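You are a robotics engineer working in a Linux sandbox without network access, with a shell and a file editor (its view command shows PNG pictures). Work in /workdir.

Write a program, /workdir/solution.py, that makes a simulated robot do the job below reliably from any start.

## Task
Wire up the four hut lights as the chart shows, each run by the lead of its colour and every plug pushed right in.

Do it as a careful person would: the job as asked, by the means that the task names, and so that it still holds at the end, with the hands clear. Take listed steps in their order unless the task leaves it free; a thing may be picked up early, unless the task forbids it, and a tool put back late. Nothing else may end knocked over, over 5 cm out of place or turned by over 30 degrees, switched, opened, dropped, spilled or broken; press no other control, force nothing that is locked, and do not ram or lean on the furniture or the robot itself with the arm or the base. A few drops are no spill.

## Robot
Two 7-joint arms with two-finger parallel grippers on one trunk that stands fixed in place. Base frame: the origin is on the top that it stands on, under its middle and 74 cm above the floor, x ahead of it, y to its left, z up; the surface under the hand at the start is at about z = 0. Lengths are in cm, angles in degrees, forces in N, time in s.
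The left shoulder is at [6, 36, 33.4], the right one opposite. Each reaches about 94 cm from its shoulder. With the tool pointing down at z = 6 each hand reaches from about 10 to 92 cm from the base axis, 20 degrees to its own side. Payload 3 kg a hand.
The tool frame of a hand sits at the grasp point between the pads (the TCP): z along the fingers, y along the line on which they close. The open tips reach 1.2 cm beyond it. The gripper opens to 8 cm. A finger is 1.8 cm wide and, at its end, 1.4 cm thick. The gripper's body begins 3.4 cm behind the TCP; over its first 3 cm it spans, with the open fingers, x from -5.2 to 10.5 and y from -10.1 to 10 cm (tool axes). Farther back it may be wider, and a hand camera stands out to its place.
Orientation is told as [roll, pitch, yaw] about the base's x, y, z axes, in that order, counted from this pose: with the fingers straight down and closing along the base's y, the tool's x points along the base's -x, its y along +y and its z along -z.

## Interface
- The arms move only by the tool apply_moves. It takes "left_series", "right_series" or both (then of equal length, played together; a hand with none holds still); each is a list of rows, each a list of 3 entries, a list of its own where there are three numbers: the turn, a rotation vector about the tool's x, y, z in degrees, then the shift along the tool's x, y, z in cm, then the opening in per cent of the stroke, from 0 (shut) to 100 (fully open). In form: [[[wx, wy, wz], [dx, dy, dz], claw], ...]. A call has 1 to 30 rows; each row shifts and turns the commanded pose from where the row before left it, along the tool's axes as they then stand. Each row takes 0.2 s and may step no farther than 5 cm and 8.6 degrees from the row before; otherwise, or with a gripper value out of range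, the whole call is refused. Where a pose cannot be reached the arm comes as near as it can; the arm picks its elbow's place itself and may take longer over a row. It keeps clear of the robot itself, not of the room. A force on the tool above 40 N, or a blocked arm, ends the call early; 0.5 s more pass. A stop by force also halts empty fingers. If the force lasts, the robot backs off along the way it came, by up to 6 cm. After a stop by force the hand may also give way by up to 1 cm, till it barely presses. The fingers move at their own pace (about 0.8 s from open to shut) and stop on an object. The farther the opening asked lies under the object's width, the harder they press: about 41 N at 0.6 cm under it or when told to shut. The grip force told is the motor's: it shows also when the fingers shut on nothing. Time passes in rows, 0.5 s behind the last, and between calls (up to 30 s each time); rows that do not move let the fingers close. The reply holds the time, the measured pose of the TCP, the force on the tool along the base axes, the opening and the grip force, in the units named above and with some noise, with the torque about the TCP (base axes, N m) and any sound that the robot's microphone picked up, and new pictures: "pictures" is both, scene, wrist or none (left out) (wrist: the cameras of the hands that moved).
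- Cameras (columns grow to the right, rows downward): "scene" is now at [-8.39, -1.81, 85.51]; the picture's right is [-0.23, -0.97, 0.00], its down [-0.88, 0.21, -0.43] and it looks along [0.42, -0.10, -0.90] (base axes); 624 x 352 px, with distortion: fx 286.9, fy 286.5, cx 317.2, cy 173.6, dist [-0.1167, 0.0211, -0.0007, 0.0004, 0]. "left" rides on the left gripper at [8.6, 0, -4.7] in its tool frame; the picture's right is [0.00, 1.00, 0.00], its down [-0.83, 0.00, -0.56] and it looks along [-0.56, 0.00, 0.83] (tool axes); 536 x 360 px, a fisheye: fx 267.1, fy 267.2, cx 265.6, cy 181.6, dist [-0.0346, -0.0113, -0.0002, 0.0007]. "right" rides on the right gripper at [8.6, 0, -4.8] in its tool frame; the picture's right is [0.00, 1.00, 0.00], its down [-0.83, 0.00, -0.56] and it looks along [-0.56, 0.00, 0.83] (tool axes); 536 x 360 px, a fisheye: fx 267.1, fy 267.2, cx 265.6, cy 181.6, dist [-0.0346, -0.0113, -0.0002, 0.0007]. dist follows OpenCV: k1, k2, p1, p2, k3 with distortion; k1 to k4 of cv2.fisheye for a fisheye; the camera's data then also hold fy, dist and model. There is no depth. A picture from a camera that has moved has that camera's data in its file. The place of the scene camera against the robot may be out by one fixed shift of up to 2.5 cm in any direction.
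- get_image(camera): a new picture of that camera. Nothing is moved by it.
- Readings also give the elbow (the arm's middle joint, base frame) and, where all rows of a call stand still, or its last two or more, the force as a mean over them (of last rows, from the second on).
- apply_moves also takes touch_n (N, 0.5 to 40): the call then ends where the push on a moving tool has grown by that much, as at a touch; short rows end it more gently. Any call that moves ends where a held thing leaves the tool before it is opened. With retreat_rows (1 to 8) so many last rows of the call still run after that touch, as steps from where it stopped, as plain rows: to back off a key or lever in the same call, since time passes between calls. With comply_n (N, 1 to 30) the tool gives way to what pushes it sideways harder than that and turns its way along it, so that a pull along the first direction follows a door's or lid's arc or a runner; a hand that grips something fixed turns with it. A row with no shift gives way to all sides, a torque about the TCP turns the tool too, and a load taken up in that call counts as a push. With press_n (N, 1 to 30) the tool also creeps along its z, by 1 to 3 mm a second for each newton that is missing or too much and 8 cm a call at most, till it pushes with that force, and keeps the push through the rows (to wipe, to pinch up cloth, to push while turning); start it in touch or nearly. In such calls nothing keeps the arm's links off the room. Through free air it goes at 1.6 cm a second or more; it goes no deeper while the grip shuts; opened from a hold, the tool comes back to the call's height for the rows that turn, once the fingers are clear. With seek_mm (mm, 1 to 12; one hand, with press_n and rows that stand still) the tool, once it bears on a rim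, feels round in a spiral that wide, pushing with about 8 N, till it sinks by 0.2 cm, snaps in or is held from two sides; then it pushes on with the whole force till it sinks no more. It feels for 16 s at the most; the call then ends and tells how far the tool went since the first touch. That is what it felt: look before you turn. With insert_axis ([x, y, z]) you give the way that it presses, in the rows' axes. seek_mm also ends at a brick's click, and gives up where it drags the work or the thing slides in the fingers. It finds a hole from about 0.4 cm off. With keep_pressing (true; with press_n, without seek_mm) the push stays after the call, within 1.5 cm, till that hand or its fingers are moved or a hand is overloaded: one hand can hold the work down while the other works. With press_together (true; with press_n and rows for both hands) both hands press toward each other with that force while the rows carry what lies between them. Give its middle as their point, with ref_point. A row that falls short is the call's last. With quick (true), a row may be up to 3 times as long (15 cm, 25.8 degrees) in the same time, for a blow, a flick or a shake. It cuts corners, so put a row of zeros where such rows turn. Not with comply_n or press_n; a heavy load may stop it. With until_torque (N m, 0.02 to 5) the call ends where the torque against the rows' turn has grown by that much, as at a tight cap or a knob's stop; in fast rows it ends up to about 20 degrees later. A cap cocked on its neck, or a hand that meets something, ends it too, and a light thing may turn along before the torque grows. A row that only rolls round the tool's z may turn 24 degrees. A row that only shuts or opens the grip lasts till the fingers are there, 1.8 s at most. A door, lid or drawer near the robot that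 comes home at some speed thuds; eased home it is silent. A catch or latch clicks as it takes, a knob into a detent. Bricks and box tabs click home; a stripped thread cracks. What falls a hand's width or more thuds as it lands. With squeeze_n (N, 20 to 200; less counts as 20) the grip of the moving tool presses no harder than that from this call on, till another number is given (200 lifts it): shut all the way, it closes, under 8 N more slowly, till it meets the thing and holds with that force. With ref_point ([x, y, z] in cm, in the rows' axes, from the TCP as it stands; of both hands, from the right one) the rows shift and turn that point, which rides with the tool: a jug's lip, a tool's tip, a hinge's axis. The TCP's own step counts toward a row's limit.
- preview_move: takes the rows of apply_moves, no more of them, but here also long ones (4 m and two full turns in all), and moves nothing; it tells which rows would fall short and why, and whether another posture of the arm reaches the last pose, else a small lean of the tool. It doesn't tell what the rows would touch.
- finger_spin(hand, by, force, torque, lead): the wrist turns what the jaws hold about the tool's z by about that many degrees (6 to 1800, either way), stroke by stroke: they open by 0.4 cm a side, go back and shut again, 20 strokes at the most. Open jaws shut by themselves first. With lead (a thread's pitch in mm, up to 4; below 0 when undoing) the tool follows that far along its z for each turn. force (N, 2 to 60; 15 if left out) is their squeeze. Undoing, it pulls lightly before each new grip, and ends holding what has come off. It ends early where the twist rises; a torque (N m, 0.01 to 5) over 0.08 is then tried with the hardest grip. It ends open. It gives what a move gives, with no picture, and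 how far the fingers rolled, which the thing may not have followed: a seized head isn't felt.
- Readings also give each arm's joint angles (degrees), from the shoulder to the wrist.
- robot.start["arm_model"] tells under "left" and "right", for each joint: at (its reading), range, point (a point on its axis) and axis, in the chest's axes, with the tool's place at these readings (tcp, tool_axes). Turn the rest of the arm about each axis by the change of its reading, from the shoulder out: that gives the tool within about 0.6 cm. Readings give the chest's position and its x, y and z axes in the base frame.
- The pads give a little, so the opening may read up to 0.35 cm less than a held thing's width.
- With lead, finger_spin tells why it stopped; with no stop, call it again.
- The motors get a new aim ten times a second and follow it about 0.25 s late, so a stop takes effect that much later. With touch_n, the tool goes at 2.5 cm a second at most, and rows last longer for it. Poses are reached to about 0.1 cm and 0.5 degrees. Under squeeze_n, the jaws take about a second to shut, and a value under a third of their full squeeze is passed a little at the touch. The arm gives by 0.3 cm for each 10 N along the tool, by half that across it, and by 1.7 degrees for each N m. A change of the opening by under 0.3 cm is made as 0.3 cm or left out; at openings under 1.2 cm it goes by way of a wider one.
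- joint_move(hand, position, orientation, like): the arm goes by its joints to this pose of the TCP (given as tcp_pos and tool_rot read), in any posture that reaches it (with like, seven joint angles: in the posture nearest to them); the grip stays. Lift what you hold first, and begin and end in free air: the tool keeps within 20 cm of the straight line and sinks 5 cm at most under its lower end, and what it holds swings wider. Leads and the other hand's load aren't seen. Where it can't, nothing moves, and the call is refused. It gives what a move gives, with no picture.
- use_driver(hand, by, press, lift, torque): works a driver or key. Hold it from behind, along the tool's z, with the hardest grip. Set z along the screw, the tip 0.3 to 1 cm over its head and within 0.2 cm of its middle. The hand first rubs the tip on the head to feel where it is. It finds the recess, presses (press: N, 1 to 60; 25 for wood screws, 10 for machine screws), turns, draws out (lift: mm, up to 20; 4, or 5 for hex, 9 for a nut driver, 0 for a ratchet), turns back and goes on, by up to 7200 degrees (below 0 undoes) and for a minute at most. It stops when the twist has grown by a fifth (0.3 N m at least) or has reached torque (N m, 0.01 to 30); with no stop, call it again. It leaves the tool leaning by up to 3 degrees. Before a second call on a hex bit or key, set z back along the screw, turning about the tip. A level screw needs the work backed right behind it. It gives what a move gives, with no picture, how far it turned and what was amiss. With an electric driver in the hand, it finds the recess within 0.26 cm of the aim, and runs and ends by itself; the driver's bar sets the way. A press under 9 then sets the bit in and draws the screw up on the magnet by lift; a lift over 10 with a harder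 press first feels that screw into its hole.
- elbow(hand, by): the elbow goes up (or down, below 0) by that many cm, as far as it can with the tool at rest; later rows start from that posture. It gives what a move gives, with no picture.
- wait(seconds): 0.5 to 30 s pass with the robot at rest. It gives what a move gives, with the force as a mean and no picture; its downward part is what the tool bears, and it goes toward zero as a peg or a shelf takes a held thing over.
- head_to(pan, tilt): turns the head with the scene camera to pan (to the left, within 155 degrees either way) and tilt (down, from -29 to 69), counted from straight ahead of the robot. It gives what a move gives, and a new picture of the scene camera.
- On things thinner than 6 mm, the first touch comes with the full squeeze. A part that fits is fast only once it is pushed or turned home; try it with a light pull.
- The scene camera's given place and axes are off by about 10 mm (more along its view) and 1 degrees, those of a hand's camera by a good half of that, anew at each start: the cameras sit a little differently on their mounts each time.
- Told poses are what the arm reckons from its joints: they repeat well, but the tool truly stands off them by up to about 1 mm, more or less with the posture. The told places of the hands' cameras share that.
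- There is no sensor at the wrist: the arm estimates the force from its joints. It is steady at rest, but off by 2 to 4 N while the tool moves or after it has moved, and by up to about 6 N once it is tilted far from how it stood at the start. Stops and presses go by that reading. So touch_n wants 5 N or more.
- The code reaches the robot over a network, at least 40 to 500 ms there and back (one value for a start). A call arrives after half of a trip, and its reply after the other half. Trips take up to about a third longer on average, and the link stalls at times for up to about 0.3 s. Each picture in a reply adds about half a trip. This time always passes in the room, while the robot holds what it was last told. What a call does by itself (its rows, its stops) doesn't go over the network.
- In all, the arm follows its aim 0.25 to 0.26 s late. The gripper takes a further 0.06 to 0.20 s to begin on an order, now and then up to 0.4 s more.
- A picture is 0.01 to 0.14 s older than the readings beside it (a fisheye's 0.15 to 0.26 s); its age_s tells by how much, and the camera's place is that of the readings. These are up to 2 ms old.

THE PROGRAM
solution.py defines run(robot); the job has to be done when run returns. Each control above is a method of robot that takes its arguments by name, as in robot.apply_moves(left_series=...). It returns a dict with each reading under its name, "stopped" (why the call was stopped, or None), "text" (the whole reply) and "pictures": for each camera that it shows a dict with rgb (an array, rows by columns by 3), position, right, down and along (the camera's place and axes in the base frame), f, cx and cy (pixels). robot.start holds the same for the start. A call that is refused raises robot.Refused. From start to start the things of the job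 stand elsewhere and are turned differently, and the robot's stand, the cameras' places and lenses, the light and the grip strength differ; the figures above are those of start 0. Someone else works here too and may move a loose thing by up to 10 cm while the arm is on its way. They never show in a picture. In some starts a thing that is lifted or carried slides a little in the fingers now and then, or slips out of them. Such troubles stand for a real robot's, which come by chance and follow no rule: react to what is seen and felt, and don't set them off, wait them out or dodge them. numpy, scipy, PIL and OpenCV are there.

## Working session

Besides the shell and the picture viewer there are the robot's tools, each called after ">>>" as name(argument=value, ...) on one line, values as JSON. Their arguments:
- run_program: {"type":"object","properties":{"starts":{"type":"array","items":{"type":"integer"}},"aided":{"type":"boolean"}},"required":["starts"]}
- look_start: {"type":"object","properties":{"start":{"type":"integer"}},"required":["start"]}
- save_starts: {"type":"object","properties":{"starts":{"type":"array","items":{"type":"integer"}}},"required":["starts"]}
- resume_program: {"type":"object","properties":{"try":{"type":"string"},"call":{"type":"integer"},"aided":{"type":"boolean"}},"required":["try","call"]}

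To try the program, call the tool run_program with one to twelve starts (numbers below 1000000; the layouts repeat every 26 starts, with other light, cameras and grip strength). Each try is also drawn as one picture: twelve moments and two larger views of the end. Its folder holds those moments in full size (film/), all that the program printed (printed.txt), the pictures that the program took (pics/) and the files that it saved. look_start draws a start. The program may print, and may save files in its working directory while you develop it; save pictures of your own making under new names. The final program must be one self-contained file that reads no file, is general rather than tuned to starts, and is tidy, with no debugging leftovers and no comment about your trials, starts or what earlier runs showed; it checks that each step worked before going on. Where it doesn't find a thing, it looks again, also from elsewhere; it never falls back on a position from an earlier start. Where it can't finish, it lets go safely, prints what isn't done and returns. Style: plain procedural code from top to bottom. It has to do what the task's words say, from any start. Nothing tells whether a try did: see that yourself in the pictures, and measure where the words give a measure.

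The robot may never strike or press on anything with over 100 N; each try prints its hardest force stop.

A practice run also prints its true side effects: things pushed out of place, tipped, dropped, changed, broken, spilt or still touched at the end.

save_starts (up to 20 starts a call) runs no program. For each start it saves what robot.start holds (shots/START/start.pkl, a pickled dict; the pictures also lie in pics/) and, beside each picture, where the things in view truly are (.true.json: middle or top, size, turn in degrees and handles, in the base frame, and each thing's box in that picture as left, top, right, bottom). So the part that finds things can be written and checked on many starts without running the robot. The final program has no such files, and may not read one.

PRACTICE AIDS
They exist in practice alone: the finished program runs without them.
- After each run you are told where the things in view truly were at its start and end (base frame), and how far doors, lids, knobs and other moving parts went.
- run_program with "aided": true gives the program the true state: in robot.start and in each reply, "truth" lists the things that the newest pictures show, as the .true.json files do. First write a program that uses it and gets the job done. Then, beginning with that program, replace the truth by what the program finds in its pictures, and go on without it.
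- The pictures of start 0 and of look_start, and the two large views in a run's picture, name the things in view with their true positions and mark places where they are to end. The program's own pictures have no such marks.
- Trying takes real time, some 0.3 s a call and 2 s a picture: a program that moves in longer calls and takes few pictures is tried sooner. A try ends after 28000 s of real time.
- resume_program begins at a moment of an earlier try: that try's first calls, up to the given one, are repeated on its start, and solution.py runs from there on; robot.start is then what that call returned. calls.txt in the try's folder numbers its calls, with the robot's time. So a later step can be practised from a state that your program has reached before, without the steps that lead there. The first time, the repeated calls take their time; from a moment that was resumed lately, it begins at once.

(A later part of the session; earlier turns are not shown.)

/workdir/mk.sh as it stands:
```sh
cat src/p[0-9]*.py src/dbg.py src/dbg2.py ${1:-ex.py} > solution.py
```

```bash
cd /workdir && cat src/p7_act.py
```

```text
# ---------------------------------------------------------------- doing it

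def holds(hand, grip):
    """Whether the shut fingers stand as far apart as what they are meant to hold."""
    return grip["widths"][0] < finger_gap(hand) < grip["widths"][1]


def refit(plug, view, from_behind):
    """How far off a second view shows a plug, and how it dips, which shows from behind; None if nothing fits."""
    both = [plug["view"], view]
    for views, lift, dip, least in ((both, 0.5, 0, 0.8), (both, 0, 0, 0.8), (both, 0, 25 * from_behind, 0.8),
                                    (both, 0.5, 0, 0.65), (both, 0, 0, 0.65), ([view], 0, 0, 0.65)):
        middle, axis, fit = fit_plug(views, plug["colour"], plug["middle"], plug["yaw"], [1, 1, lift, 30, dip], dip)
        off, dip = middle - plug["middle"], np.degrees(np.arcsin(-axis[2]))
        if fit > least and np.linalg.norm(off[:2]) < 0.8 and dip > 18:
            return off, dip
        if fit > least and np.linalg.norm(off) < 0.8 and off[2] > -0.25:
            return np.r_[off[:2], (off[2] - 0.15) * (off[2] > 0.3)], 0.0
    return None


def points_back(plug, view):
    """Whether a view shows the cord before a plug, and none behind it."""
    ahead, behind = (marks_in(view, patch(plug["middle"], plug["yaw"] + turn, (2.8, 4.0), (-0.9, 0.9)))
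                     for turn in (0, 180))
    own = MARK[plug["colour"]]
    return (ahead == own).mean() > 0.1 and (behind == own).mean() < 0.02 and (behind == BARE).mean() > 0.7


def look_again(robot, way):
    """From above a grip, check that the lead still lies there; gives how far off a plug lies, and how it dips."""
    grip, view = way["grip"], mark_colours(take_view(robot, way["hand"]))
    plug, colour, found = grip["plug"], grip["plug"]["colour"], None
    marks = marks_in(view, patch(grip["point"], grip["yaw"], (-0.6, 0.6), (-0.5, 0.5)))
    own, doubted = (marks == MARK[colour]).mean(), tried(colour, near=grip["point"])
    if own < 0.1 and (marks == BARE).mean() > 0.5 and not doubted:
        raise Setback("it no longer lies there")
    if grip["part"] == "plug" and (marks == UNSEEN).mean() < 0.3:
        if foreign(marks, colour).mean() > max(3 * own, 0.5):
            raise Setback("another lead lies there")
        found = refit(plug, view, bool(way["socket"]))
        if not found and not doubted:
            raise Setback("it does not lie as it did")
    off, dip = found or (np.zeros(3), 0.0)
    if way["socket"] and not dip and points_back(plug, view):
        raise Setback("it points the other way")
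    return off, dip


def pick_up(robot, way):
    """Grip the lead and lift it; gives the plug's middle and its axis in the tool's frame."""
    hand, grip = way["hand"], way["grip"]
    call_up(robot, hand)
    set_fingers(robot, hand, grip["gap"])
    travel(robot, hand, way["path"][:1], np.zeros(1), spare=way["approach"])
    off, dip = look_again(robot, way)
    lean = Rotation.from_rotvec(dip * heading(grip["yaw"] + 90), degrees=True).as_matrix()
    above, (position, axes) = grip["poses"]
    middle = grip["point"] + grip["back"] * heading(grip["yaw"])
    middle, position, axes = middle + off, middle + off + lean @ (position - middle), lean @ axes
    if dip and hand_room(position, axes, grip["gap"]) < 0.3:
        raise Setback("there is no room to grip it as it stands")
    glide(robot, hand, position - 0.6 * axes[:, 2], axes, touch_n=8)
    if glide(robot, hand, position, axes, step=0.07, touch_n=6) > 0.45:
        raise Setback("the fingers met something on their way down")
    set_fingers(robot, hand, 0)
    position, axes = tool_pose(hand)
    if not holds(hand, grip):
        raise Setback("the fingers did not get it")
    if glide(robot, hand, *above, touch_n=12) > 1.5 or not holds(hand, grip):
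        raise Setback("it did not come up")
    return axes.T @ (middle - position) * [1, 0, 1], unit(axes.T @ lean @ heading(grip["yaw"]) * [1, 0, 1])


def put_down(robot, hand, poses, gap):
    """From the upper of two poses, lower the lead to the other, let go and rise again."""
    glide(robot, hand, *poses[1], touch_n=8)
    set_fingers(robot, hand, gap)
    glide(robot, hand, *poses[0])


def straighten(robot, hand, home, axis):
    """Press a plug that sticks aslant in its socket and lead it into line; tells whether it snapped home.

    The line is sought lower down as well, since the plug may sit high in the fingers, and in rings at last."""
    side, shares = np.array([0.0, 1.0, 0.0]), np.linspace(0, 1, 9)[:, None]
    angles = np.pi * shares
    ring = np.sin(angles) * (np.cos(3 * angles) * side + np.sin(3 * angles) * np.cross(axis, side))
    for more, lower, radius in ((-4, 0, 0), (-4, 0, 0), (0, 0.2, 0), (0, 0.45, 0), (0, 0.7, 0), (0, 0.2, 0.15),
                                (5, 0.1, 0.25)):
        position, axes = tool_pose(hand)
        off = np.cross(axis, np.cross(axes.T @ (home - lower * UP - position), axis))
        rows = [(np.zeros(3), shift) for shift in np.diff(1.3 * shares * off + radius * ring, axis=0)]
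        reply = play(robot, hand, rows + [STILL] * 3, press_n=PUSH + more, insert_axis=axis.tolist())
        sideways = np.linalg.norm(np.cross(axes @ axis, reading(hand, "contact_force")))
        if "heard: snap" in reply["text"] or reply["stopped"] or sideways > 18:
            break
    return "heard: snap" in reply["text"]


def push_home(robot, hand, name, held, axis):
    """Put the held plug into a socket, feeling for the hole; tells whether it snapped in."""
    inward, axes = heading(world["row"][1]), tool_pose(hand)[1]
    axes = Rotation.align_vectors([inward], [axes @ axis])[0].as_matrix() @ axes
    above, before, home = (position for position, _ in socket_poses(name, axes, held))
    for spiral, push in ((6, PUSH), (10, PUSH), (10, PUSH + 8)):
        if finger_gap(hand) < 1.0 or glide(robot, hand, before, axes, step=1.2, touch_n=10) > 0.6:
            break
        reply = play(robot, hand, [STILL] * 3, press_n=push, seek_mm=spiral, insert_axis=axis.tolist())
        sank, slid = "it sank" in (reply["stopped"] or ""), (tool_pose(hand)[0] - home) @ inward > 0.5
        if "heard: snap" in reply["text"] or (sank and not slid and straighten(robot, hand, home, axis)):
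            set_fingers(robot, hand, GRIP_GAP)
            glide(robot, hand, above, axes)
            return True
        glide(robot, hand, tool_pose(hand)[0] - 1.7 * inward, axes)
        if slid:
            break
    glide(robot, hand, above, axes)
    return False


def do_step(robot, way):
    """Pick a lead up, carry it, and put it down or plug it in."""
    hand, grip = way["hand"], way["grip"]
    held, axis = pick_up(robot, way)
    travel(robot, hand, *way["goals"], way["leash"], spare=list(way["path"]))
    if not holds(hand, grip):
        raise Setback("it slipped out on the way")
    if not way["socket"]:
        put_down(robot, hand, way["drop"], grip["gap"])
    elif push_home(robot, hand, way["socket"], held, axis):
        world["seated"].add(way["socket"])
    else:
        raise Setback("it did not go in")


def let_go(robot, way):
    """After a setback: put back what the hand holds, and leave it open and above the table."""
    hand, grip = way["hand"], way["grip"]
    if world["opening"][hand] == 0 and holds(hand, grip) and tool_pose(hand)[0][2] > 3.5:
        try:
            travel(robot, hand, way["path"][:1], np.zeros(1), (*way["leash"][:3], ()))
            above, (position, axes) = grip["poses"]
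            put_down(robot, hand, [above, (position + 0.35 * UP, axes)], grip["gap"])
        except Setback:
            glide(robot, hand, tool_pose(hand)[0] * [1, 1, 0] + 2.2 * UP, touch_n=7)
    set_fingers(robot, hand, grip["gap"])
    position, axes = tool_pose(hand)
    if position[2] < 5.5:
        glide(robot, hand, position - (5.8 - position[2]) / -axes[2, 2] * axes[:, 2])


def look_down(robot, places):
    """Views from above these places, the nearest first, by the working hand as far as it gets there."""
    views = []
    while places:
        here = tool_pose(world["hands"][0])[0]
        place = places.pop(int(np.argmin([np.linalg.norm(place - here) for place in places])))
        for hand in world["hands"]:
            try:
                call_up(robot, hand)
                views.append(mark_colours(look_at(robot, hand, place, 0, 6, 27, leeway=2)))
                break
            except Setback:
                continue
    return views


def survey(robot, turn):
    """Views of the whole table; the places to look from differ from turn to turn."""
    shift = (0, 3, -3)[turn % 3]
    return look_down(robot, [on_row(-9.7 - shift / 3, along + shift) for along in (53, 27, 1, -25)])


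def looks_seated(views, colour, name):
    """Whether the views show a plug in this socket, and no farther out than one that is pushed right in."""
    socket, yaw = at_socket(name), world["row"][1]
    for view in views:
        marks = marks_in(view, patch(socket, yaw, (-3.3, -2.1), (-0.25, 0.25)))
        if np.linalg.norm(view["place"] - socket) < 40 and (marks == BARE).mean() > 0.55:
            return False
    view = best_view(views, at_socket(name, 2.8))
    middle, _, fit = fit_plug([view], colour, at_socket(name, BARREL_HALF), yaw, [1, 0.3, 0, 0, 0])
    return fit < 0.5 or row_coordinates(middle)[0] > -BARREL_HALF - 0.35


def press_again(robot, name):
    """Feel for the plug in a socket, and press it right in; tells whether it is there."""
    tilt, hand = min(itertools.product(GRIP_BEHIND, world["hands"]),
                     key=lambda pair: socket_postures(pair[1], name, pair[0])[1].min(initial=99))
    call_up(robot, hand)
    set_fingers(robot, hand, GRIP_GAP)
    travel(robot, hand, *socket_postures(hand, name, tilt))
    axes, inward = tool_pose(hand)[1], heading(world["row"][1])
    above, _, home = (position for position, _ in socket_poses(name, axes, in_hand(tilt)))
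    glide(robot, hand, home - 0.5 * inward + 2.5 * UP, axes, touch_n=8)
    glide(robot, hand, home - 0.5 * inward, axes, step=0.5, touch_n=8)
    set_fingers(robot, hand, 0)
    there = finger_gap(hand) > 1.0
    if there:
        play(robot, hand, [STILL] * 10, press_n=PUSH + 3, insert_axis=(axes.T @ inward).tolist())
    set_fingers(robot, hand, GRIP_GAP)
    glide(robot, hand, above, axes)
    return there


def mind_seated(robot, views):
    """See to a plug that no longer looks pushed right in; tells whether there was one."""
    for colour in world["wiring"]:
        for name in seated_ends(colour):
            if tried("press", name) < 2 and not looks_seated(views, colour, name):
                world["tried"].append(({"press", name}, at_socket(name)))
                if not press_again(robot, name):
                    world["seated"].remove(name)
                return True
    return False


def find_row(robot):
    """Place the row roughly by the scene camera, turning the head if it has to."""
    found = spot_row(camera_view(robot.start["pictures"]["scene"]))
    for pan, tilt in ((0, 60), (-25, 55), (20, 55), (0, 45), (-40, 65), (35, 65)):
        found = found or spot_row(camera_view(note(robot.head_to(pan=pan, tilt=tilt))["pictures"]["scene"]))
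    if not found:
        raise Setback("the huts do not show")


def look_round(robot, hand, farther):
    """Views of this hand's half of the row from many sides."""
    views, side = [], 1 if hand == "left" else -1
    call_up(robot, hand)
    for behind, along, yaw, slant in ((-11, 24, 0, 0), (0, 24, 0, 40), (0, 14, 30, 50), (0, 4, 0, 50), (0, 0, -35, 40),
                                      (-8, 0, -70, 10), (-8, 0, 60, 10)):
        target = on_row(behind, side * (along + farther), 4)
        try:
            views.append(look_at(robot, hand, target, side * yaw, slant, 23 + farther))
        except Setback:
            continue
    return views


def get_ready(robot):
    """Draw both hands out between the chart and the shelf, learn how their cameras sit, and place the row exactly."""
    for hand in HANDS:
        set_fingers(robot, hand, GRIP_GAP)
        glide(robot, hand, tool_pose(hand)[0] * [1, 1, 0] + 30.5 * UP, touch_n=12)
        glide(robot, hand, np.minimum(tool_pose(hand)[0], [on_row(2, 0)[0], 99, 99]), touch_n=12)
    views = {hand: [] for hand in HANDS}
    for farther in (0, 3, -2):
        for hand in HANDS[::-1]:
            views[hand] += look_round(robot, hand, farther)
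        errors = {hand: mount_error(views[hand]) for hand in HANDS}
        if all(error is not None for error in errors.values()):
            world["mount"] = errors
            if find_sockets([camera_view(view, errors[hand]) for hand in HANDS for view in views[hand]
                             if view["along"][0] > 0.4]):
                return
    raise Setback("the sockets do not show well enough")


def find_wiring(robot):
    """Read the chart, from another place and with the other hand if it has to."""
    for hand, (along, distance) in itertools.product(HANDS, ((0, 32), (-8, 32), (8, 35))):
        try:
            call_up(robot, hand)
            world["wiring"] = read_chart(look_at(robot, hand, on_row(20, along, 13), 0, 62, distance))
        except Setback:
            continue
        if world["wiring"]:
            return
    raise Setback("the chart can't be read")


def take_step(robot, way):
    """Do a step, and remember it if it seated no plug, so that the next try is made in another way."""
    grip = way["grip"]
    try:
        do_step(robot, way)
    except Setback:
        let_go(robot, way)
    if way["socket"] not in world["seated"]:
        tags = {grip["plug"]["colour"], grip["part"], grip["tilt"], way["hand"], way["socket"] or "tow"}
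        world["tried"].append((tags, grip["point"]))


def wire_up(robot):
    """Look, take the best step, and look again, till all plugs are seen to sit in their sockets."""
    idle = 0
    for turn in range(70):
        try:
            views = survey(robot, turn)
            if views and mind_seated(robot, views):
                continue
        except Setback:
            continue
        table = map_table(views)
        world.setdefault("berths", share_out_berths(table))
        way = choose_step(table)
        idle = 0 if way else idle + 1
        if len(world["seated"]) == len(SOCKETS) or idle > 5:
            return
        if way:
            take_step(robot, way)


def stand_clear(robot):
    """Leave both hands open and well away from the work."""
    for hand in world["hands"]:
        try:
            set_fingers(robot, hand, max(finger_gap(hand), GRIP_GAP))
            if "row" in world:
                park(robot, hand)
        except (Setback, robot.Refused):
            glide(robot, hand, np.maximum(tool_pose(hand)[0], [-99, -99, 18]), touch_n=10)


def run(robot):
    world.clear()
    world.update({"reading": robot.start, "opening": {hand: 100.0 for hand in HANDS}, "hands": HANDS, "seated": set(),
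                  "mount": {hand: np.zeros(6) for hand in HANDS}, "tried": [], "socket postures": {},
                  "refused": {hand: np.full((1, 7), 999.0) for hand in HANDS}})
    try:
        find_row(robot)
        get_ready(robot)
        find_wiring(robot)
        wire_up(robot)
    except (Setback, robot.Refused) as why:
        print(f"Had to stop: {why}.")
    stand_clear(robot)
    empty = [name for name in SOCKETS if name not in world["seated"]]
    print(f"Not done: no plug is in {', '.join(empty)}." if empty else "All ten plugs are pushed right in.")
```

```bash
cd /workdir && cat src/p5_leads.py src/p2_move.py src/dbg.py src/dbg2.py ex.py
```

```text
# ---------------------------------------------------------------- seeing the leads

BARE, UNSEEN, CELL = 0, 255, 0.125
MARK = {colour: number + 1 for number, colour in enumerate([*HUES, "black"])}
FAN = np.array([heading(angle)[:2] for angle in range(0, 360, 6)])


def hidden_pixels(view):
    """Where the picture shows the boxes, the robot's own parts or the rim of the lens."""
    hidden = np.zeros(view["rgb"].shape[:2], np.uint8)
    hidden[cv2.dilate(np.uint8(cv2.blur(view["rgb"], (5, 5)).max(-1) < 8), np.ones((15, 15))) > 0] = 1
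    lattice = np.mgrid[-1:1:2j, -1:1:5j, -1:1:2j].reshape(3, -1).T
    for box in world["boxes"]:
        corners = box[:3] + (lattice * (box[4:] + 0.25)) @ Rotation.from_euler("z", -box[3], degrees=True).as_matrix()
        corners[:, 2] = np.maximum(corners[:, 2], 0)
        if ((corners - view["place"]) @ view["axes"][2]).min() > 0:
            cv2.fillConvexPoly(hidden, cv2.convexHull(np.int32(to_pixels(view, corners))), 1)
    position, axes, gap = view["tool"]
    fingers = hand_balls(gap)[len(HAND_BALLS):]
    parts = np.vstack([np.c_[position + fingers[:, :3] @ axes.T, fingers[:, 3] + 0.45], POSTS + [0, 0, 0, 0.5]])
    for part in parts[(parts[:, :3] - view["place"]) @ view["axes"][2] > parts[:, 3]]:
        sight = unit(part[:3] - view["place"])
        across = unit(np.cross(sight, view["axes"][0] + view["axes"][1]))
        rim = part[:3] + part[3] * FAN @ [across, np.cross(sight, across)]
        cv2.fillConvexPoly(hidden, np.int32(to_pixels(view, rim)), 1)
    return hidden > 0


def mark_colours(view):
    """The view with a mark for each pixel: bare table, the colour of a lead, or unseen."""
    def blur(image, spread):
        return cv2.GaussianBlur(np.float32(image), (0, 0), spread)

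    hidden, rgb = hidden_pixels(view), blur(view["rgb"], 0.5)
    rays = to_rays(view, np.stack(np.meshgrid(np.arange(rgb.shape[1]), np.arange(rgb.shape[0])), -1))
    behind, along = row_coordinates(view["place"] + rays * view["place"][2] / np.maximum(-rays[..., 2:], 0.02))
    hidden |= (behind > np.where(along > ROW_END + 2, 16, 7)) | (along < SIDE_WALL + 1)
    pixels_per_cm = view["f"] / max(view["place"][2], 13)
    span = 2 * int(1.3 * pixels_per_cm) + 1
    filled = np.where(hidden[..., None], np.median(view["rgb"][~hidden], axis=0), view["rgb"])
    table = np.float32(cv2.medianBlur(np.uint8(filled), 2 * span + 1)) + 1
    for _ in range(2):
        loss = 1 - rgb / table
        covered = np.uint8((loss.max(-1) > 0.4) | (np.ptp(loss, axis=-1) > 0.14))
        bare = ~hidden & (cv2.dilate(covered, np.ones((5, 5))) == 0)
        weight = blur(bare, 0.7 * pixels_per_cm)[..., None] + 0.02
        table = (blur(rgb * bare[..., None], 0.7 * pixels_per_cm) + 0.02 * table) / weight
    loss = (1 - rgb / table) * ~hidden[..., None]
    deepest = cv2.dilate(blur(loss.max(-1), 0.5), np.ones((7, 7)))
    white = np.median(table[~hidden & (table.max(-1) <= np.percentile(table.max(-1)[~hidden], 20))], axis=0)
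    unclipped = np.where(table > 245, white * (table / white).max(-1, keepdims=True), table)
    tint = blur(np.where(loss > 0.04, 1 - rgb / unclipped, loss), 1.3)
    hue = cv2.cvtColor(1 - tint, cv2.COLOR_RGB2HSV)[..., 0]
    marks = np.argmin([abs(wrap(hue - wanted)) for wanted in HUES.values()], axis=0) + 1
    light = rgb.mean(-1) * ~hidden
    around = cv2.morphologyEx(light, cv2.MORPH_CLOSE, cv2.getStructuringElement(cv2.MORPH_ELLIPSE, (span, span)))
    grey = np.ptp(tint, axis=-1) < 0.21 * tint.max(-1)
    marks[grey] = np.where((deepest > 0.45) & (light < 0.7 * around), MARK["black"], BARE)[grey]
    marks[loss.max(-1) < np.clip(0.6 * deepest, 0.24, 0.48)] = BARE
    return dict(view, marks=np.uint8(np.where(hidden, UNSEEN, marks)))


def barrel_outline(view, middle, axis):
    """Pixels all round the outline of a plug's barrel."""
    side = unit(np.cross(axis, UP))
    ring = middle + PLUG_RADIUS * FAN[::2] @ [side, np.cross(side, axis)]
    centre = to_pixels(view, middle)
    rims = to_pixels(view, np.vstack([ring + BARREL_HALF * axis, ring - BARREL_HALF * axis])) - centre
    return centre + FAN * ((rims @ FAN.T).max(0) / np.maximum(FAN @ FAN.T, 1e-3)).min(1)[:, None]


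def dipped(middle, yaw, dip):
    """Middle and axis of a plug whose cord holds its back end up, so that it stands on its nose at this angle."""
    cos, sin, _ = heading(dip)
    height = max(PLUG_RADIUS * cos + BARREL_HALF * abs(sin), PIN_RADIUS * cos + PIN_END * sin)
    return middle + (height - PLUG_RADIUS) * UP, cos * heading(yaw) - sin * UP


def fit_plug(views, colour, middle, yaw, freedom, dip=0.0):
    """Move a plug, as freely as given in x, y, z, yaw and dip, till its outline fits the views.

    Gives its middle, its axis and the share of its outline that fits the last view."""
    fields = []
    for view in views:
        own, scale = view["marks"] == MARK[colour], np.linalg.norm(middle - view["place"]) / view["f"]
        outside = cv2.distanceTransform(np.uint8(~own & (view["marks"] != UNSEEN)), cv2.DIST_L2, 5)
        inside = cv2.distanceTransform(np.uint8(own), cv2.DIST_L2, 5)
        fields.append(cv2.GaussianBlur(outside - inside, (0, 0), 0.8) * scale)

    def pose(change):
        change = change * freedom
        return dipped(middle + change[:3], yaw + change[3], dip + change[4])

    def outlines(change):
        return [barrel_outline(view, *pose(change))[:, ::-1].T for view in views]

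    def misses(change):
        gaps = [ndimage.map_coordinates(field, outline, order=1, mode="nearest")
                for field, outline in zip(fields, outlines(change))]
        return np.r_[np.concatenate(gaps), 0.08 * change]

    change = np.zeros(5)
    for scale in (0.3, 0.1):
        change = least_squares(lambda x: misses(x - 1), change + 1, loss="cauchy", f_scale=scale, diff_step=0.02,
                               max_nfev=25).x - 1
    seen = ndimage.map_coordinates(views[-1]["marks"], outlines(change)[-1], order=0, cval=UNSEEN) != UNSEEN
    fitting = (abs(misses(change)[-5 - len(FAN):-5]) < 0.2) & seen
    return *pose(change), fitting.sum() / max(seen.sum(), len(FAN) / 3)


def marks_in(view, points):
    return ndimage.map_coordinates(view["marks"], to_pixels(view, points)[:, ::-1].T, order=0, cval=UNSEEN)


def on_map(table, values, points, outside):
    cells = np.atleast_2d(points - table["grid"][0, 0])[:, :2].T / CELL
    return ndimage.map_coordinates(values, cells, order=0, cval=outside).reshape(points.shape[:-1])


def marks_on(table, points):
    return on_map(table, table["marks"], points, UNSEEN)


def foreign(marks, colour):
    """Which marks belong to another lead than this one."""
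    return (marks != BARE) & (marks != UNSEEN) & (marks != MARK[colour])


def patch(middle, yaw, along, across):
    """Points that fill a level rectangle, given by its ranges along yaw and across it."""
    steps = [np.linspace(low, high, int((high - low) / 0.15) + 1) for low, high in (along, across)]
    return middle + (steps[0][:, None, None] * heading(yaw) + steps[1][:, None] * heading(yaw + 90)).reshape(-1, 3)


def best_view(views, middle, reach=2.0):
    """The view that shows a place from nearest, with least of it hidden."""
    around = patch(middle, 0, (-reach, reach), (-reach, reach))
    return min(views, key=lambda v: np.linalg.norm(v["place"] - middle) + 40 * (marks_in(v, around) == UNSEEN).mean())


def without_seated(view):
    """The view with the plugs that sit in sockets blanked out."""
    marks = view["marks"].copy()
    for name in world["seated"]:
        for before in (BARREL_HALF, BARREL_HALF + 0.8):
            outline = np.int32(barrel_outline(view, at_socket(name, before), heading(world["row"][1])))
            cv2.fillPoly(marks, [outline], UNSEEN)
            cv2.polylines(marks, [outline], True, UNSEEN, 3)
    return dict(view, marks=marks)


def map_table(views):
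    """The table from above, each place as the nearest view shows it, and the loose plugs on it."""
    views = [without_seated(view) for view in views]
    origin = world["row"][0]
    grid = level_grid(np.arange(3, origin[0] + 14, CELL), origin[1] + np.arange(SIDE_WALL, 78, CELL), 0.3)
    marks, nearest = np.full(grid.shape[:2], UNSEEN, np.uint8), np.full(grid.shape[:2], 52.0)
    for view in views:
        pixels = to_pixels(view, grid).astype(np.float32)
        shown = cv2.remap(view["marks"], pixels[..., 0], pixels[..., 1], cv2.INTER_NEAREST, borderValue=UNSEEN)
        distance = np.linalg.norm(grid - view["place"], axis=-1)
        better = (shown != UNSEEN) & (distance < nearest)
        marks[better], nearest[better] = shown[better], distance[better]
    crowding = {colour: cv2.GaussianBlur(np.float32(foreign(marks, colour)), (0, 0), 1.5 / CELL) for colour in MARK}
    table = {"grid": grid, "marks": marks, "crowding": crowding, "views": views}
    table["plugs"] = [plug for colour in MARK for plug in find_plugs(table, colour)]
    return table


def plug_near(views, colour, middle):
    """The plug that best fits a blob: its boot and cord tell which way its pin points."""
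    def share(view, yaw, along, across):
        return (marks_in(view, patch(middle, yaw, along, across)) == MARK[colour]).mean()

    def tail(yaw):
        behind = best_view(views, middle - 2.6 * heading(yaw), 0.8)
        return max(share(one, yaw, (-3.4, -1.9), (-0.6, 0.6)) for one in (view, behind))

    view = best_view(views, middle)
    yaw = max(range(0, 180, 10), key=lambda yaw: share(view, yaw, (-2.1, 2.1), (-0.45, 0.45)))
    middle, axis, fit = fit_plug([view], colour, middle, yaw, [1, 1, 0, 30, 0])
    yaw = yaw_of(axis)
    tails = [tail(yaw), tail(yaw + 180)]
    barrel = marks_in(view, patch(middle, yaw, (-1.1, 1.1), (-0.5, 0.5)))
    return {"colour": colour, "middle": middle, "yaw": wrap(yaw + 180 * np.argmax(tails)), "view": view,
            "fit": fit * (barrel != BARE).mean() * (barrel != UNSEEN).mean(), "tail": min(np.ptp(tails), 0.25),
            "covered": foreign(barrel, colour).mean()}


def find_plugs(table, colour):
    """The loose plugs of one lead: blobs much thicker than a cord."""
    thick = cv2.GaussianBlur(np.float32(table["marks"] == MARK[colour]), (0, 0), 0.4 / CELL)
    found, plugs = [], []
    while thick.max() > 0.65 and len(found) < 8:
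        cell = np.unravel_index(thick.argmax(), thick.shape)
        blob = np.linalg.norm(table["grid"] - table["grid"][cell], axis=-1) < 1.8
        middle = table["grid"][blob & (thick > 0.6)].mean(0) * [1, 1, 0] + PLUG_RADIUS * UP
        thick[blob] = 0
        found.append(plug_near(table["views"], colour, middle))
    for plug in sorted(found, key=lambda plug: -plug["fit"] - plug["tail"]):
        if plug["fit"] > 0.5 and all(box_distance(plug["middle"], plug_block(other)[None]) > 0.5 for other in plugs):
            plugs.append(plug)
    return plugs[:2 - len(seated_ends(colour))]


def plug_block(plug):
    return block(plug["middle"] - 0.2 * heading(plug["yaw"]), plug["yaw"], [4.0, 1.3, 1.4])


def seated_ends(colour):
    return [name for name in world["wiring"][colour] if name in world["seated"]]


def trace_cord(table, colour, ends):
    """Points on a lead's cord, the cord's direction at each, and the length of cord from each end to each point."""
    pixels = table["grid"][table["marks"] == MARK[colour]] * [1, 1, 0]
    points, yaws = [end * [1, 1, 0] for end in ends], [0.0] * len(ends)
    for i in np.unique(np.round(pixels / 1.2), axis=0, return_index=True)[1]:
        near = pixels[np.linalg.norm(pixels - pixels[i], axis=1) < 1.0]
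        if len(near) > 20:
            spread, axes = np.linalg.eigh(np.cov(near[:, :2].T))
            if spread[1] > 6 * spread[0]:
                points.append(near.mean(0))
                yaws.append(yaw_of(axes[:, 1]))
    points = np.array(points)
    hops = np.linalg.norm(points[:, None] - points, axis=-1) + 1e-3
    lengths = dijkstra(hops + 0.1 * np.maximum(hops - 2.5, 0) ** 2, indices=range(len(ends)))
    return points[len(ends):], np.array(yaws[len(ends):]), lengths[:, len(ends):]


# ---------------------------------------------------------------- moving

STILL = (np.zeros(3), np.zeros(3))


def note(reply):
    """Keep the readings of a reply."""
    if "left_tcp_pos" in reply:
        world["reading"] = reply
    return reply


def reading(hand, name):
    return np.array(world["reading"][f"{hand}_{name}"], float)


def joints(hand):
    return reading(hand, "joint angles")


def finger_gap(hand):
    return float(reading(hand, "finger_gap"))


def tool_pose(hand):
    axes = Rotation.from_euler("xyz", reading(hand, "tool_rot"), degrees=True).as_matrix() @ TOOL_DOWN
    return reading(hand, "tcp_pos"), axes


def play(robot, hand, rows, **options):
    """Play rows of (turn, shift) with the opening that this hand was last given."""
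    series = [[[float(v) for v in turn], [float(v) for v in shift], world["opening"][hand]] for turn, shift in rows]
    return note(robot.apply_moves(**{f"{hand}_series": series}, **options))


def set_fingers(robot, hand, gap):
    """Open or shut the fingers to this gap."""
    opening = min(gap / 0.08, 100.0)
    if world["opening"][hand] != opening:
        world["opening"][hand] = opening
        play(robot, hand, [STILL])


def glide(robot, hand, position, axes=None, step=2.0, **options):
    """Move the tool in a straight line; tells how far from its aim it ended."""
    start, now = tool_pose(hand)
    turn = Rotation.from_matrix(now.T @ (now if axes is None else axes)).as_rotvec(degrees=True)
    count = int(min(30, max(np.linalg.norm(position - start) / step, np.linalg.norm(turn) / 6) + 1))
    rows = []
    for _ in range(count):
        rows.append((turn / count, now.T @ (position - start) / count))
        now = now @ Rotation.from_rotvec(turn / count, degrees=True).as_matrix()
    play(robot, hand, rows, **options)
    return np.linalg.norm(tool_pose(hand)[0] - position)


def is_at(hand, posture):
    """Whether the elbow and the tool stand as in this posture."""
    return abs(np.diff(link_frames(hand, [posture, joints(hand)])[1], axis=0)).max() < 4


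def follow(robot, hand, route):
    """Take the arm along a route of postures, in shorter moves where one is refused; ends where it can't go on."""
    route = list(route)
    while route:
        axes, origins = link_frames(hand, route[0])
        angles = Rotation.from_matrix(axes[0, 6] @ TOOL_DOWN).as_euler("xyz", degrees=True)
        try:
            reply = note(robot.joint_move(hand=hand, position=origins[0, 6].tolist(), orientation=angles.tolist(),
                                          like=route[0].tolist()))
        except robot.Refused:
            if np.linalg.norm(route[0] - joints(hand)) > 30:
                route.insert(0, (route[0] + joints(hand)) / 2)
                continue
            world["refused"][hand] = np.vstack([world["refused"][hand], route[0]])
            world["socket postures"].clear()
            return
        if reply["stopped"]:
            raise Setback(f"the {hand} arm was stopped on its way")
        if abs(joints(hand) - route.pop(0)).max() > 15:
            return


def travel(robot, hand, goals, costs, leash=None, spare=None):
    """Take the arm through free air to one of the goal postures; by the spare route, if it finds no other."""
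    for _ in range(5):
        if leash:
            path = plan_carry(hand, (joints(hand)[None], np.zeros(1)), (goals, costs), leash)
            route = None if path is None else carrying_route(hand, path)
        else:
            route = plan_travel(hand, joints(hand), goals, costs, finger_gap(hand), joints(OTHER[hand]))
        route, spare = route or spare, None
        if not route:
            break
        follow(robot, hand, route)
        if is_at(hand, route[-1]) and np.linalg.norm(tool_pose(hand)[0] - link_frames(hand, route[-1])[1][0, 6]) < 0.8:
            return
        costs = costs + 0.5 * (abs(goals - route[-1]).max(1) < 25)
    raise Setback(f"the {hand} arm found no way")


def park(robot, hand):
    """Fold an arm up, out of the way."""
    if not is_at(hand, PARK[hand]):
        travel(robot, hand, PARK[hand][None], np.zeros(1))


def call_up(robot, hand):
    """Make this the working hand; the other one gets out of its way."""
    park(robot, OTHER[hand])
    world["hands"] = hand, OTHER[hand]


# ---- debugging helpers
import pickle, time, os
np.set_printoptions(precision=2, suppress=True, linewidth=200)
NSNAP=[0]
def dbg(*a): print('%.0f'%world['reading']['t'],*a,file=open('log.txt','a') if os.path.exists('../../runs') or 1 and os.getcwd()!='/workdir' else None)
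def dump(name,x):
    pickle.dump(x,open(f'd{NSNAP[0]:03d}_{name}.pkl','wb')); NSNAP[0]+=1
def snap(robot,cam,name=''):
    r=robot.get_image(camera=cam)
    return r
def st(h,tag=''):
    r=world['reading']
    print(tag,'t',r['t'],h,r[h+'_tcp_pos'],r[h+'_tool_rot'],'F',r[h+'_contact_force'],'gap',r[h+'_finger_gap'],[l[:110] for l in r['text'].split('\n') if not l.startswith(('t:','left_','right_','chest','head','left joints','right joints'))])
def slim(v): return {k:x for k,x in v.items()}
def say_way(turn,way,cpu):
    G=way["grip"];P=G["plug"]
    dbg("TURN",turn,P["colour"],P["middle"][:2].round(1),round(P["yaw"]),way["hand"],way["socket"] or "tow %s %s to %s"%(G["part"],G["point"][:2].round(1),way["spot"][:2].round(1)),"turn",round(wrap(G["yaw"]-P["yaw"])),"tilt",G["tilt"],"tips",G["tips"],"cost %.2f cpu %.1f"%(way["cost"],cpu))
def save_turn(turn,table,way):
    pickle.dump({'views':world['raw'],'world':{k:v for k,v in world.items() if k not in('reading','socket postures','raw')},'reading':{k:v for k,v in world['reading'].items() if k!='pictures'}},open(f'turn{turn:02d}.pkl','wb'))
    cv2.imwrite(f'turn{turn:02d}.png',draw_turn(turn,table,way))
def draw_turn(turn,table,way):
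    PAL=np.zeros((256,3),np.uint8);PAL[:]=(90,60,90);PAL[0]=(235,235,235);PAL[1]=(0,0,230);PAL[2]=(0,190,240);PAL[3]=(0,170,0);PAL[4]=(230,80,0);PAL[5]=(0,0,0)
    im=PAL[table['marks']][::-1,::-1].copy(); g=table['grid'][-1,-1]
    def px(p): return (int((g[1]-p[1])/CELL),int((g[0]-p[0])/CELL))
    for p in table['plugs']: cv2.arrowedLine(im,px(p['middle']),px(p['middle']+4*heading(p['yaw'])),(255,0,255),1,tipLength=.2)
    if way:
        G=way['grip']
        cv2.line(im,px(G['point']+3*heading(G['yaw']+90)),px(G['point']-3*heading(G['yaw']+90)),(255,255,0),2)
        cv2.line(im,px(G['point']),px(at_socket(way['socket']) if way['socket'] else way['spot']),(160,160,0),1)
    im=im[20:-50].copy()
    cv2.putText(im,str(turn),(4,22),0,.8,(0,255,255),2)
    return im
WIRING={'green': ('green hut', '4'), 'blue': ('blue hut', '2'), 'black': ('cells', 'IN'), 'yellow': ('yellow hut', '1'), 'red': ('red hut', '3')}
world['wiring']=WIRING

# ---- debug wrappers
def _wrap(name):
    def deco(g):
        f=globals()[name]; globals()[name]=lambda *a,**k: g(f,*a,**k)
    return deco
TURN=[0]
@_wrap('play')
def _(f,robot,hand,rows,**o):
    r=f(robot,hand,rows,**o)
    if r['stopped']: dbg('stop',hand,r['stopped'][:150])
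    if 'press_n' in o: dbg('seek' if 'seek_mm' in o else 'straighten',o['press_n'],tool_pose(hand)[0],finger_gap(hand),reading(hand,'contact_force'),'SNAP'*('heard: snap' in r['text']))
    elif len(rows)==1 and world['opening'][hand]==0: dbg('shut',finger_gap(hand),tool_pose(hand)[0])
    return r
@_wrap('survey')
def _(f,robot,turn):
    TURN[0]=turn; world['raw']=f(robot,turn); return world['raw']
@_wrap('choose_step')
def _(f,table):
    t0=time.process_time(); way=f(table); save_turn(TURN[0],table,way)
    if way: say_way(TURN[0],way,time.process_time()-t0)
    return way
@_wrap('refit')
def _(f,plug,view,b):
    dump('hover',(view,{k:v for k,v in plug.items() if k!='view'})); r=f(plug,view,b); dbg('hover fit',r); return r
@_wrap('press_again')
def _(f,robot,name):
    r=f(robot,name); dbg('press again',name,r); return r
@_wrap('set_row')
def _(f,*a):
    if 'reading' in world and 't' in world['reading']: dbg('row',*a)
    return f(*a)
def _init(self,*a): dbg('SETBACK',*a); Exception.__init__(self,*a)
Setback.__init__=_init
```

View /workdir/runs/032_start52003/film.png

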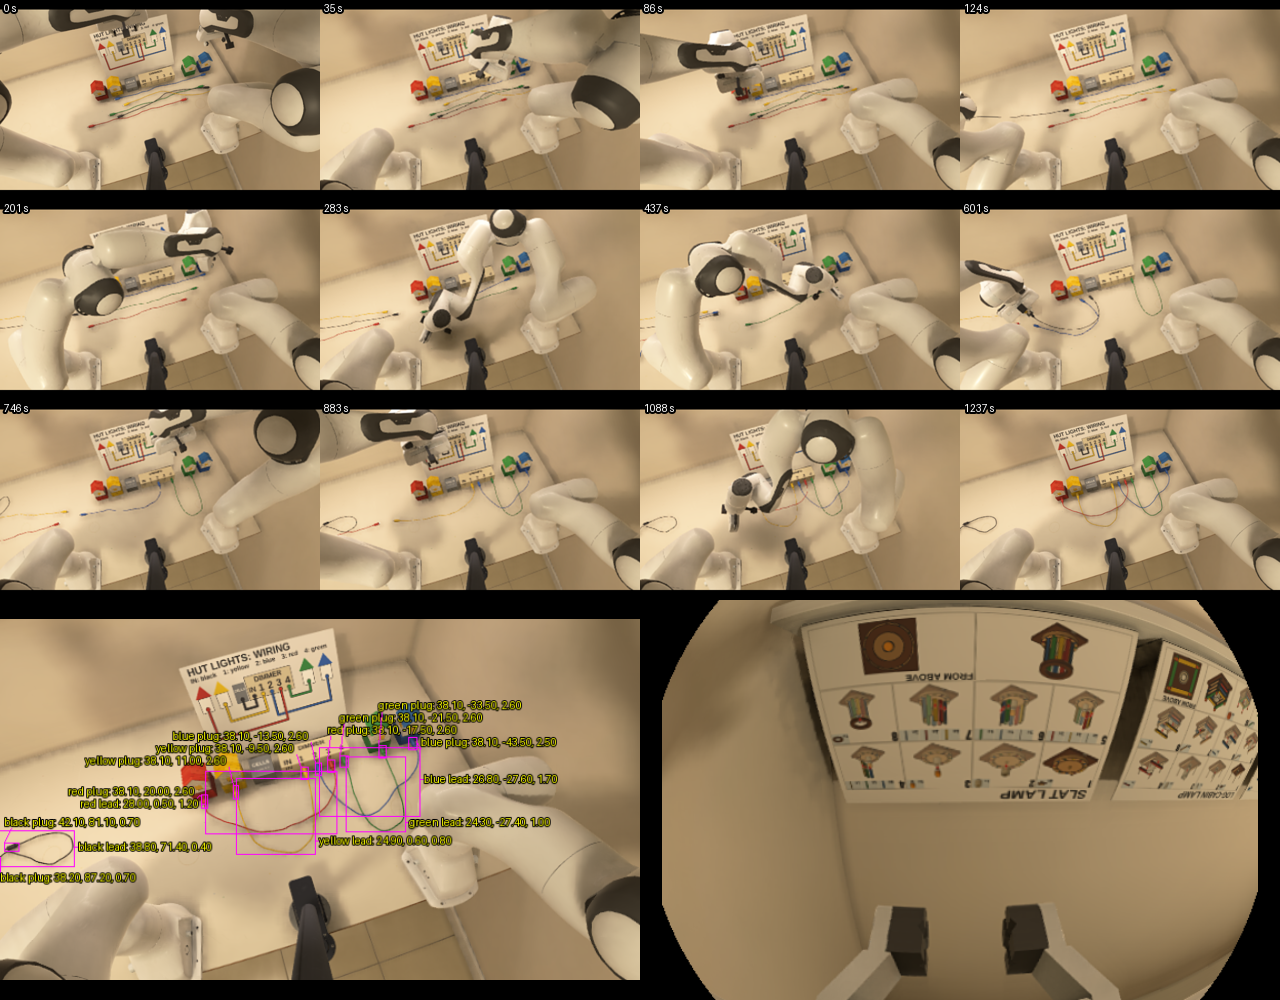

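View /workdir/runs/032_start52006/film.png

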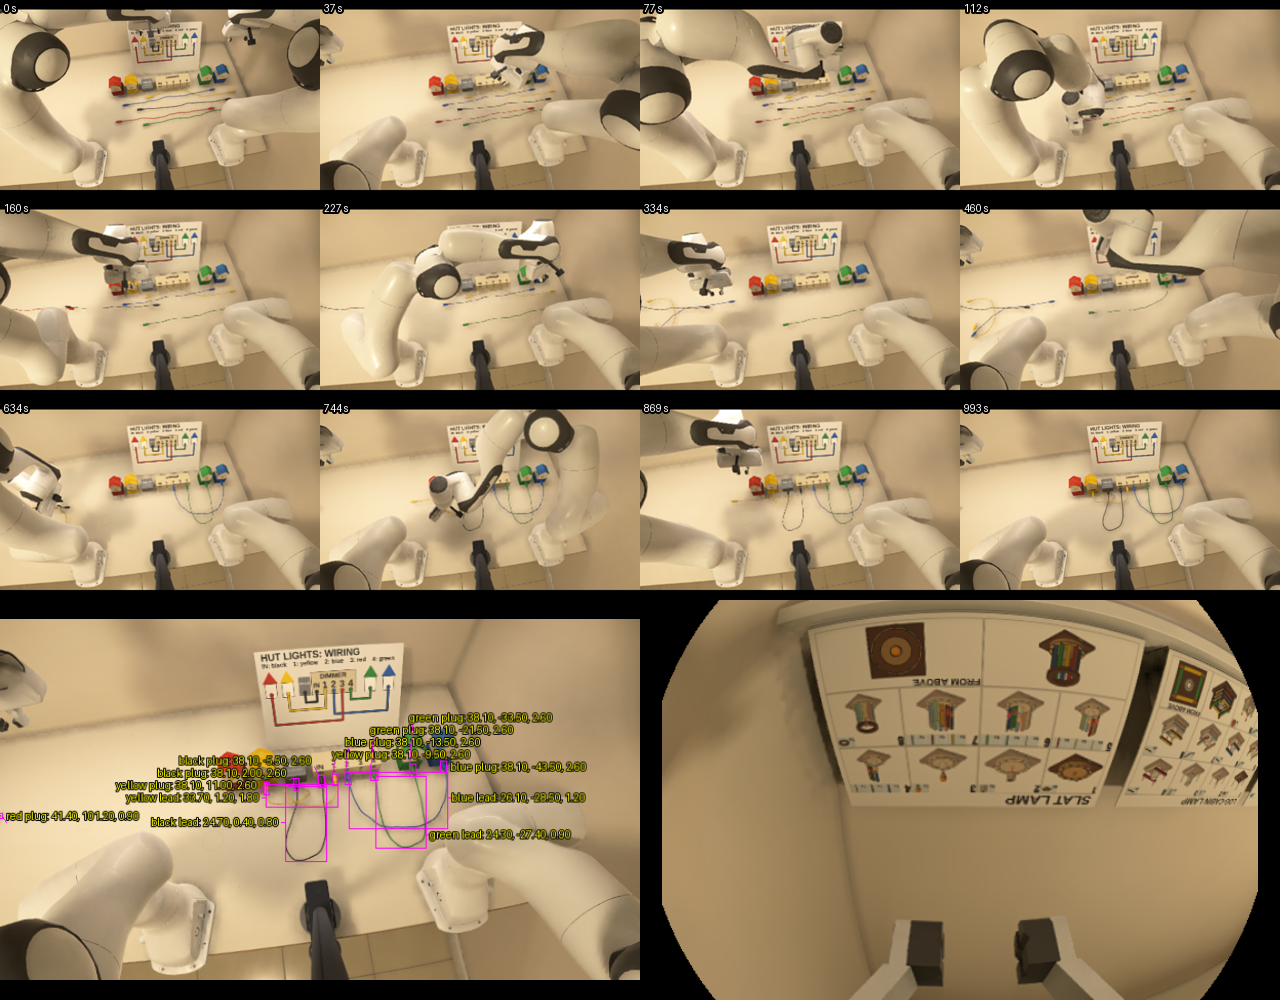

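View /workdir/runs/032_start52002/film.png

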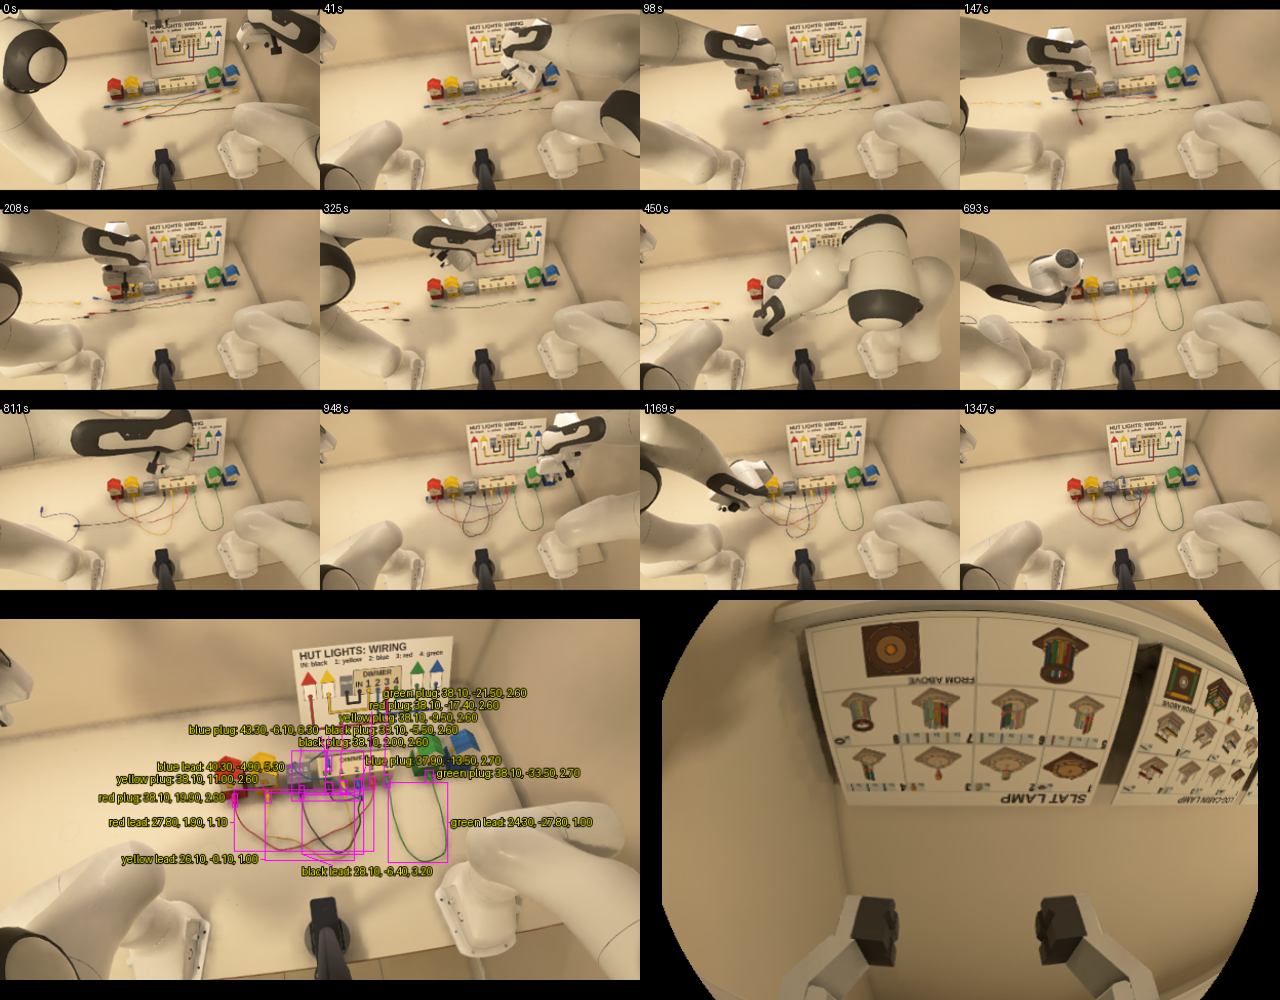

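```bash
cd /workdir && head -c 1500 runs/032_start52003/calls.txt; echo; wc runs/032_start52003/calls.txt; ls runs/032_start52003 runs/032_start52003/pics | head -20
```

```text
1 1.2 s apply_moves
2 4.1 s apply_moves
3 8.0 s apply_moves
4 9.4 s apply_moves
5 10.8 s apply_moves
6 11.6 s apply_moves
7 13.0 s joint_move
8 14.8 s joint_move
9 16.3 s joint_move
10 17.8 s joint_move
11 18.9 s wait
12 18.9 s get_image
13 20.3 s joint_move
14 21.4 s wait
15 21.5 s get_image
16 23.2 s joint_move
17 24.3 s wait
18 24.4 s get_image
19 25.8 s joint_move
20 26.9 s wait
21 27.0 s get_image
22 28.5 s joint_move
23 29.6 s wait
24 29.7 s get_image
25 31.1 s joint_move
26 32.2 s wait
27 32.3 s get_image
28 34.7 s joint_move
29 35.8 s wait
30 35.9 s get_image
31 37.2 s joint_move
32 38.6 s joint_move
33 39.7 s joint_move
34 41.4 s joint_move
35 43.0 s joint_move
36 44.0 s joint_move
37 45.3 s joint_move
38 47.1 s joint_move
39 48.2 s wait
40 48.3 s get_image
41 50.2 s joint_move
42 51.4 s wait
43 51.5 s get_image
44 55.2 s joint_move
45 56.3 s wait
46 56.4 s get_image
47 57.9 s joint_move
48 59.0 s wait
49 59.1 s get_image
50 61.4 s joint_move
51 62.5 s wait
52 62.6 s get_image
53 64.6 s joint_move
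54 65.7 s wait
55 65.8 s get_image
56 68.7 s joint_move
57 69.8 s wait
58 69.9 s get_image
59 79.2 s joint_move
60 80.3 s wait
61 80.4 s get_image
62 82.7 s joint_move
63 83.8 s wait
64 83.9 s get_image
65 86.1 s joint_move
66 87.2 s wait
67 87.3 s get_image
68 89.7 s joint_move
69 90.8 s wait
70 90.9 s get_image
71 93.8 s joint_move
72 96.3 s joint_move
73 98.1 s joint_move
74 99.2 s wait
75 99.3 s get_image
76 105.0 s joint_move
77 106.1 s joint_move
78 107.2 s wait
79 10
  762  3048 16753 runs/032_start52003/calls.txt
runs/032_start52003:
calls.txt
film
film.png
pics
printed.txt
solution.py

runs/032_start52003/pics:
000_left.json
000_left.png
000_right.json
000_right.png
000_scene.json
000_scene.png
015_right.json
015_right.png
018_right.json
018_right.png
022_right.json
```

```bash
cd /workdir && cp solution.py final_032.py && cp -r src src_032 && sh mk.sh && python -c "exec(open('solution.py').read())"
```

```text
(no output)
```

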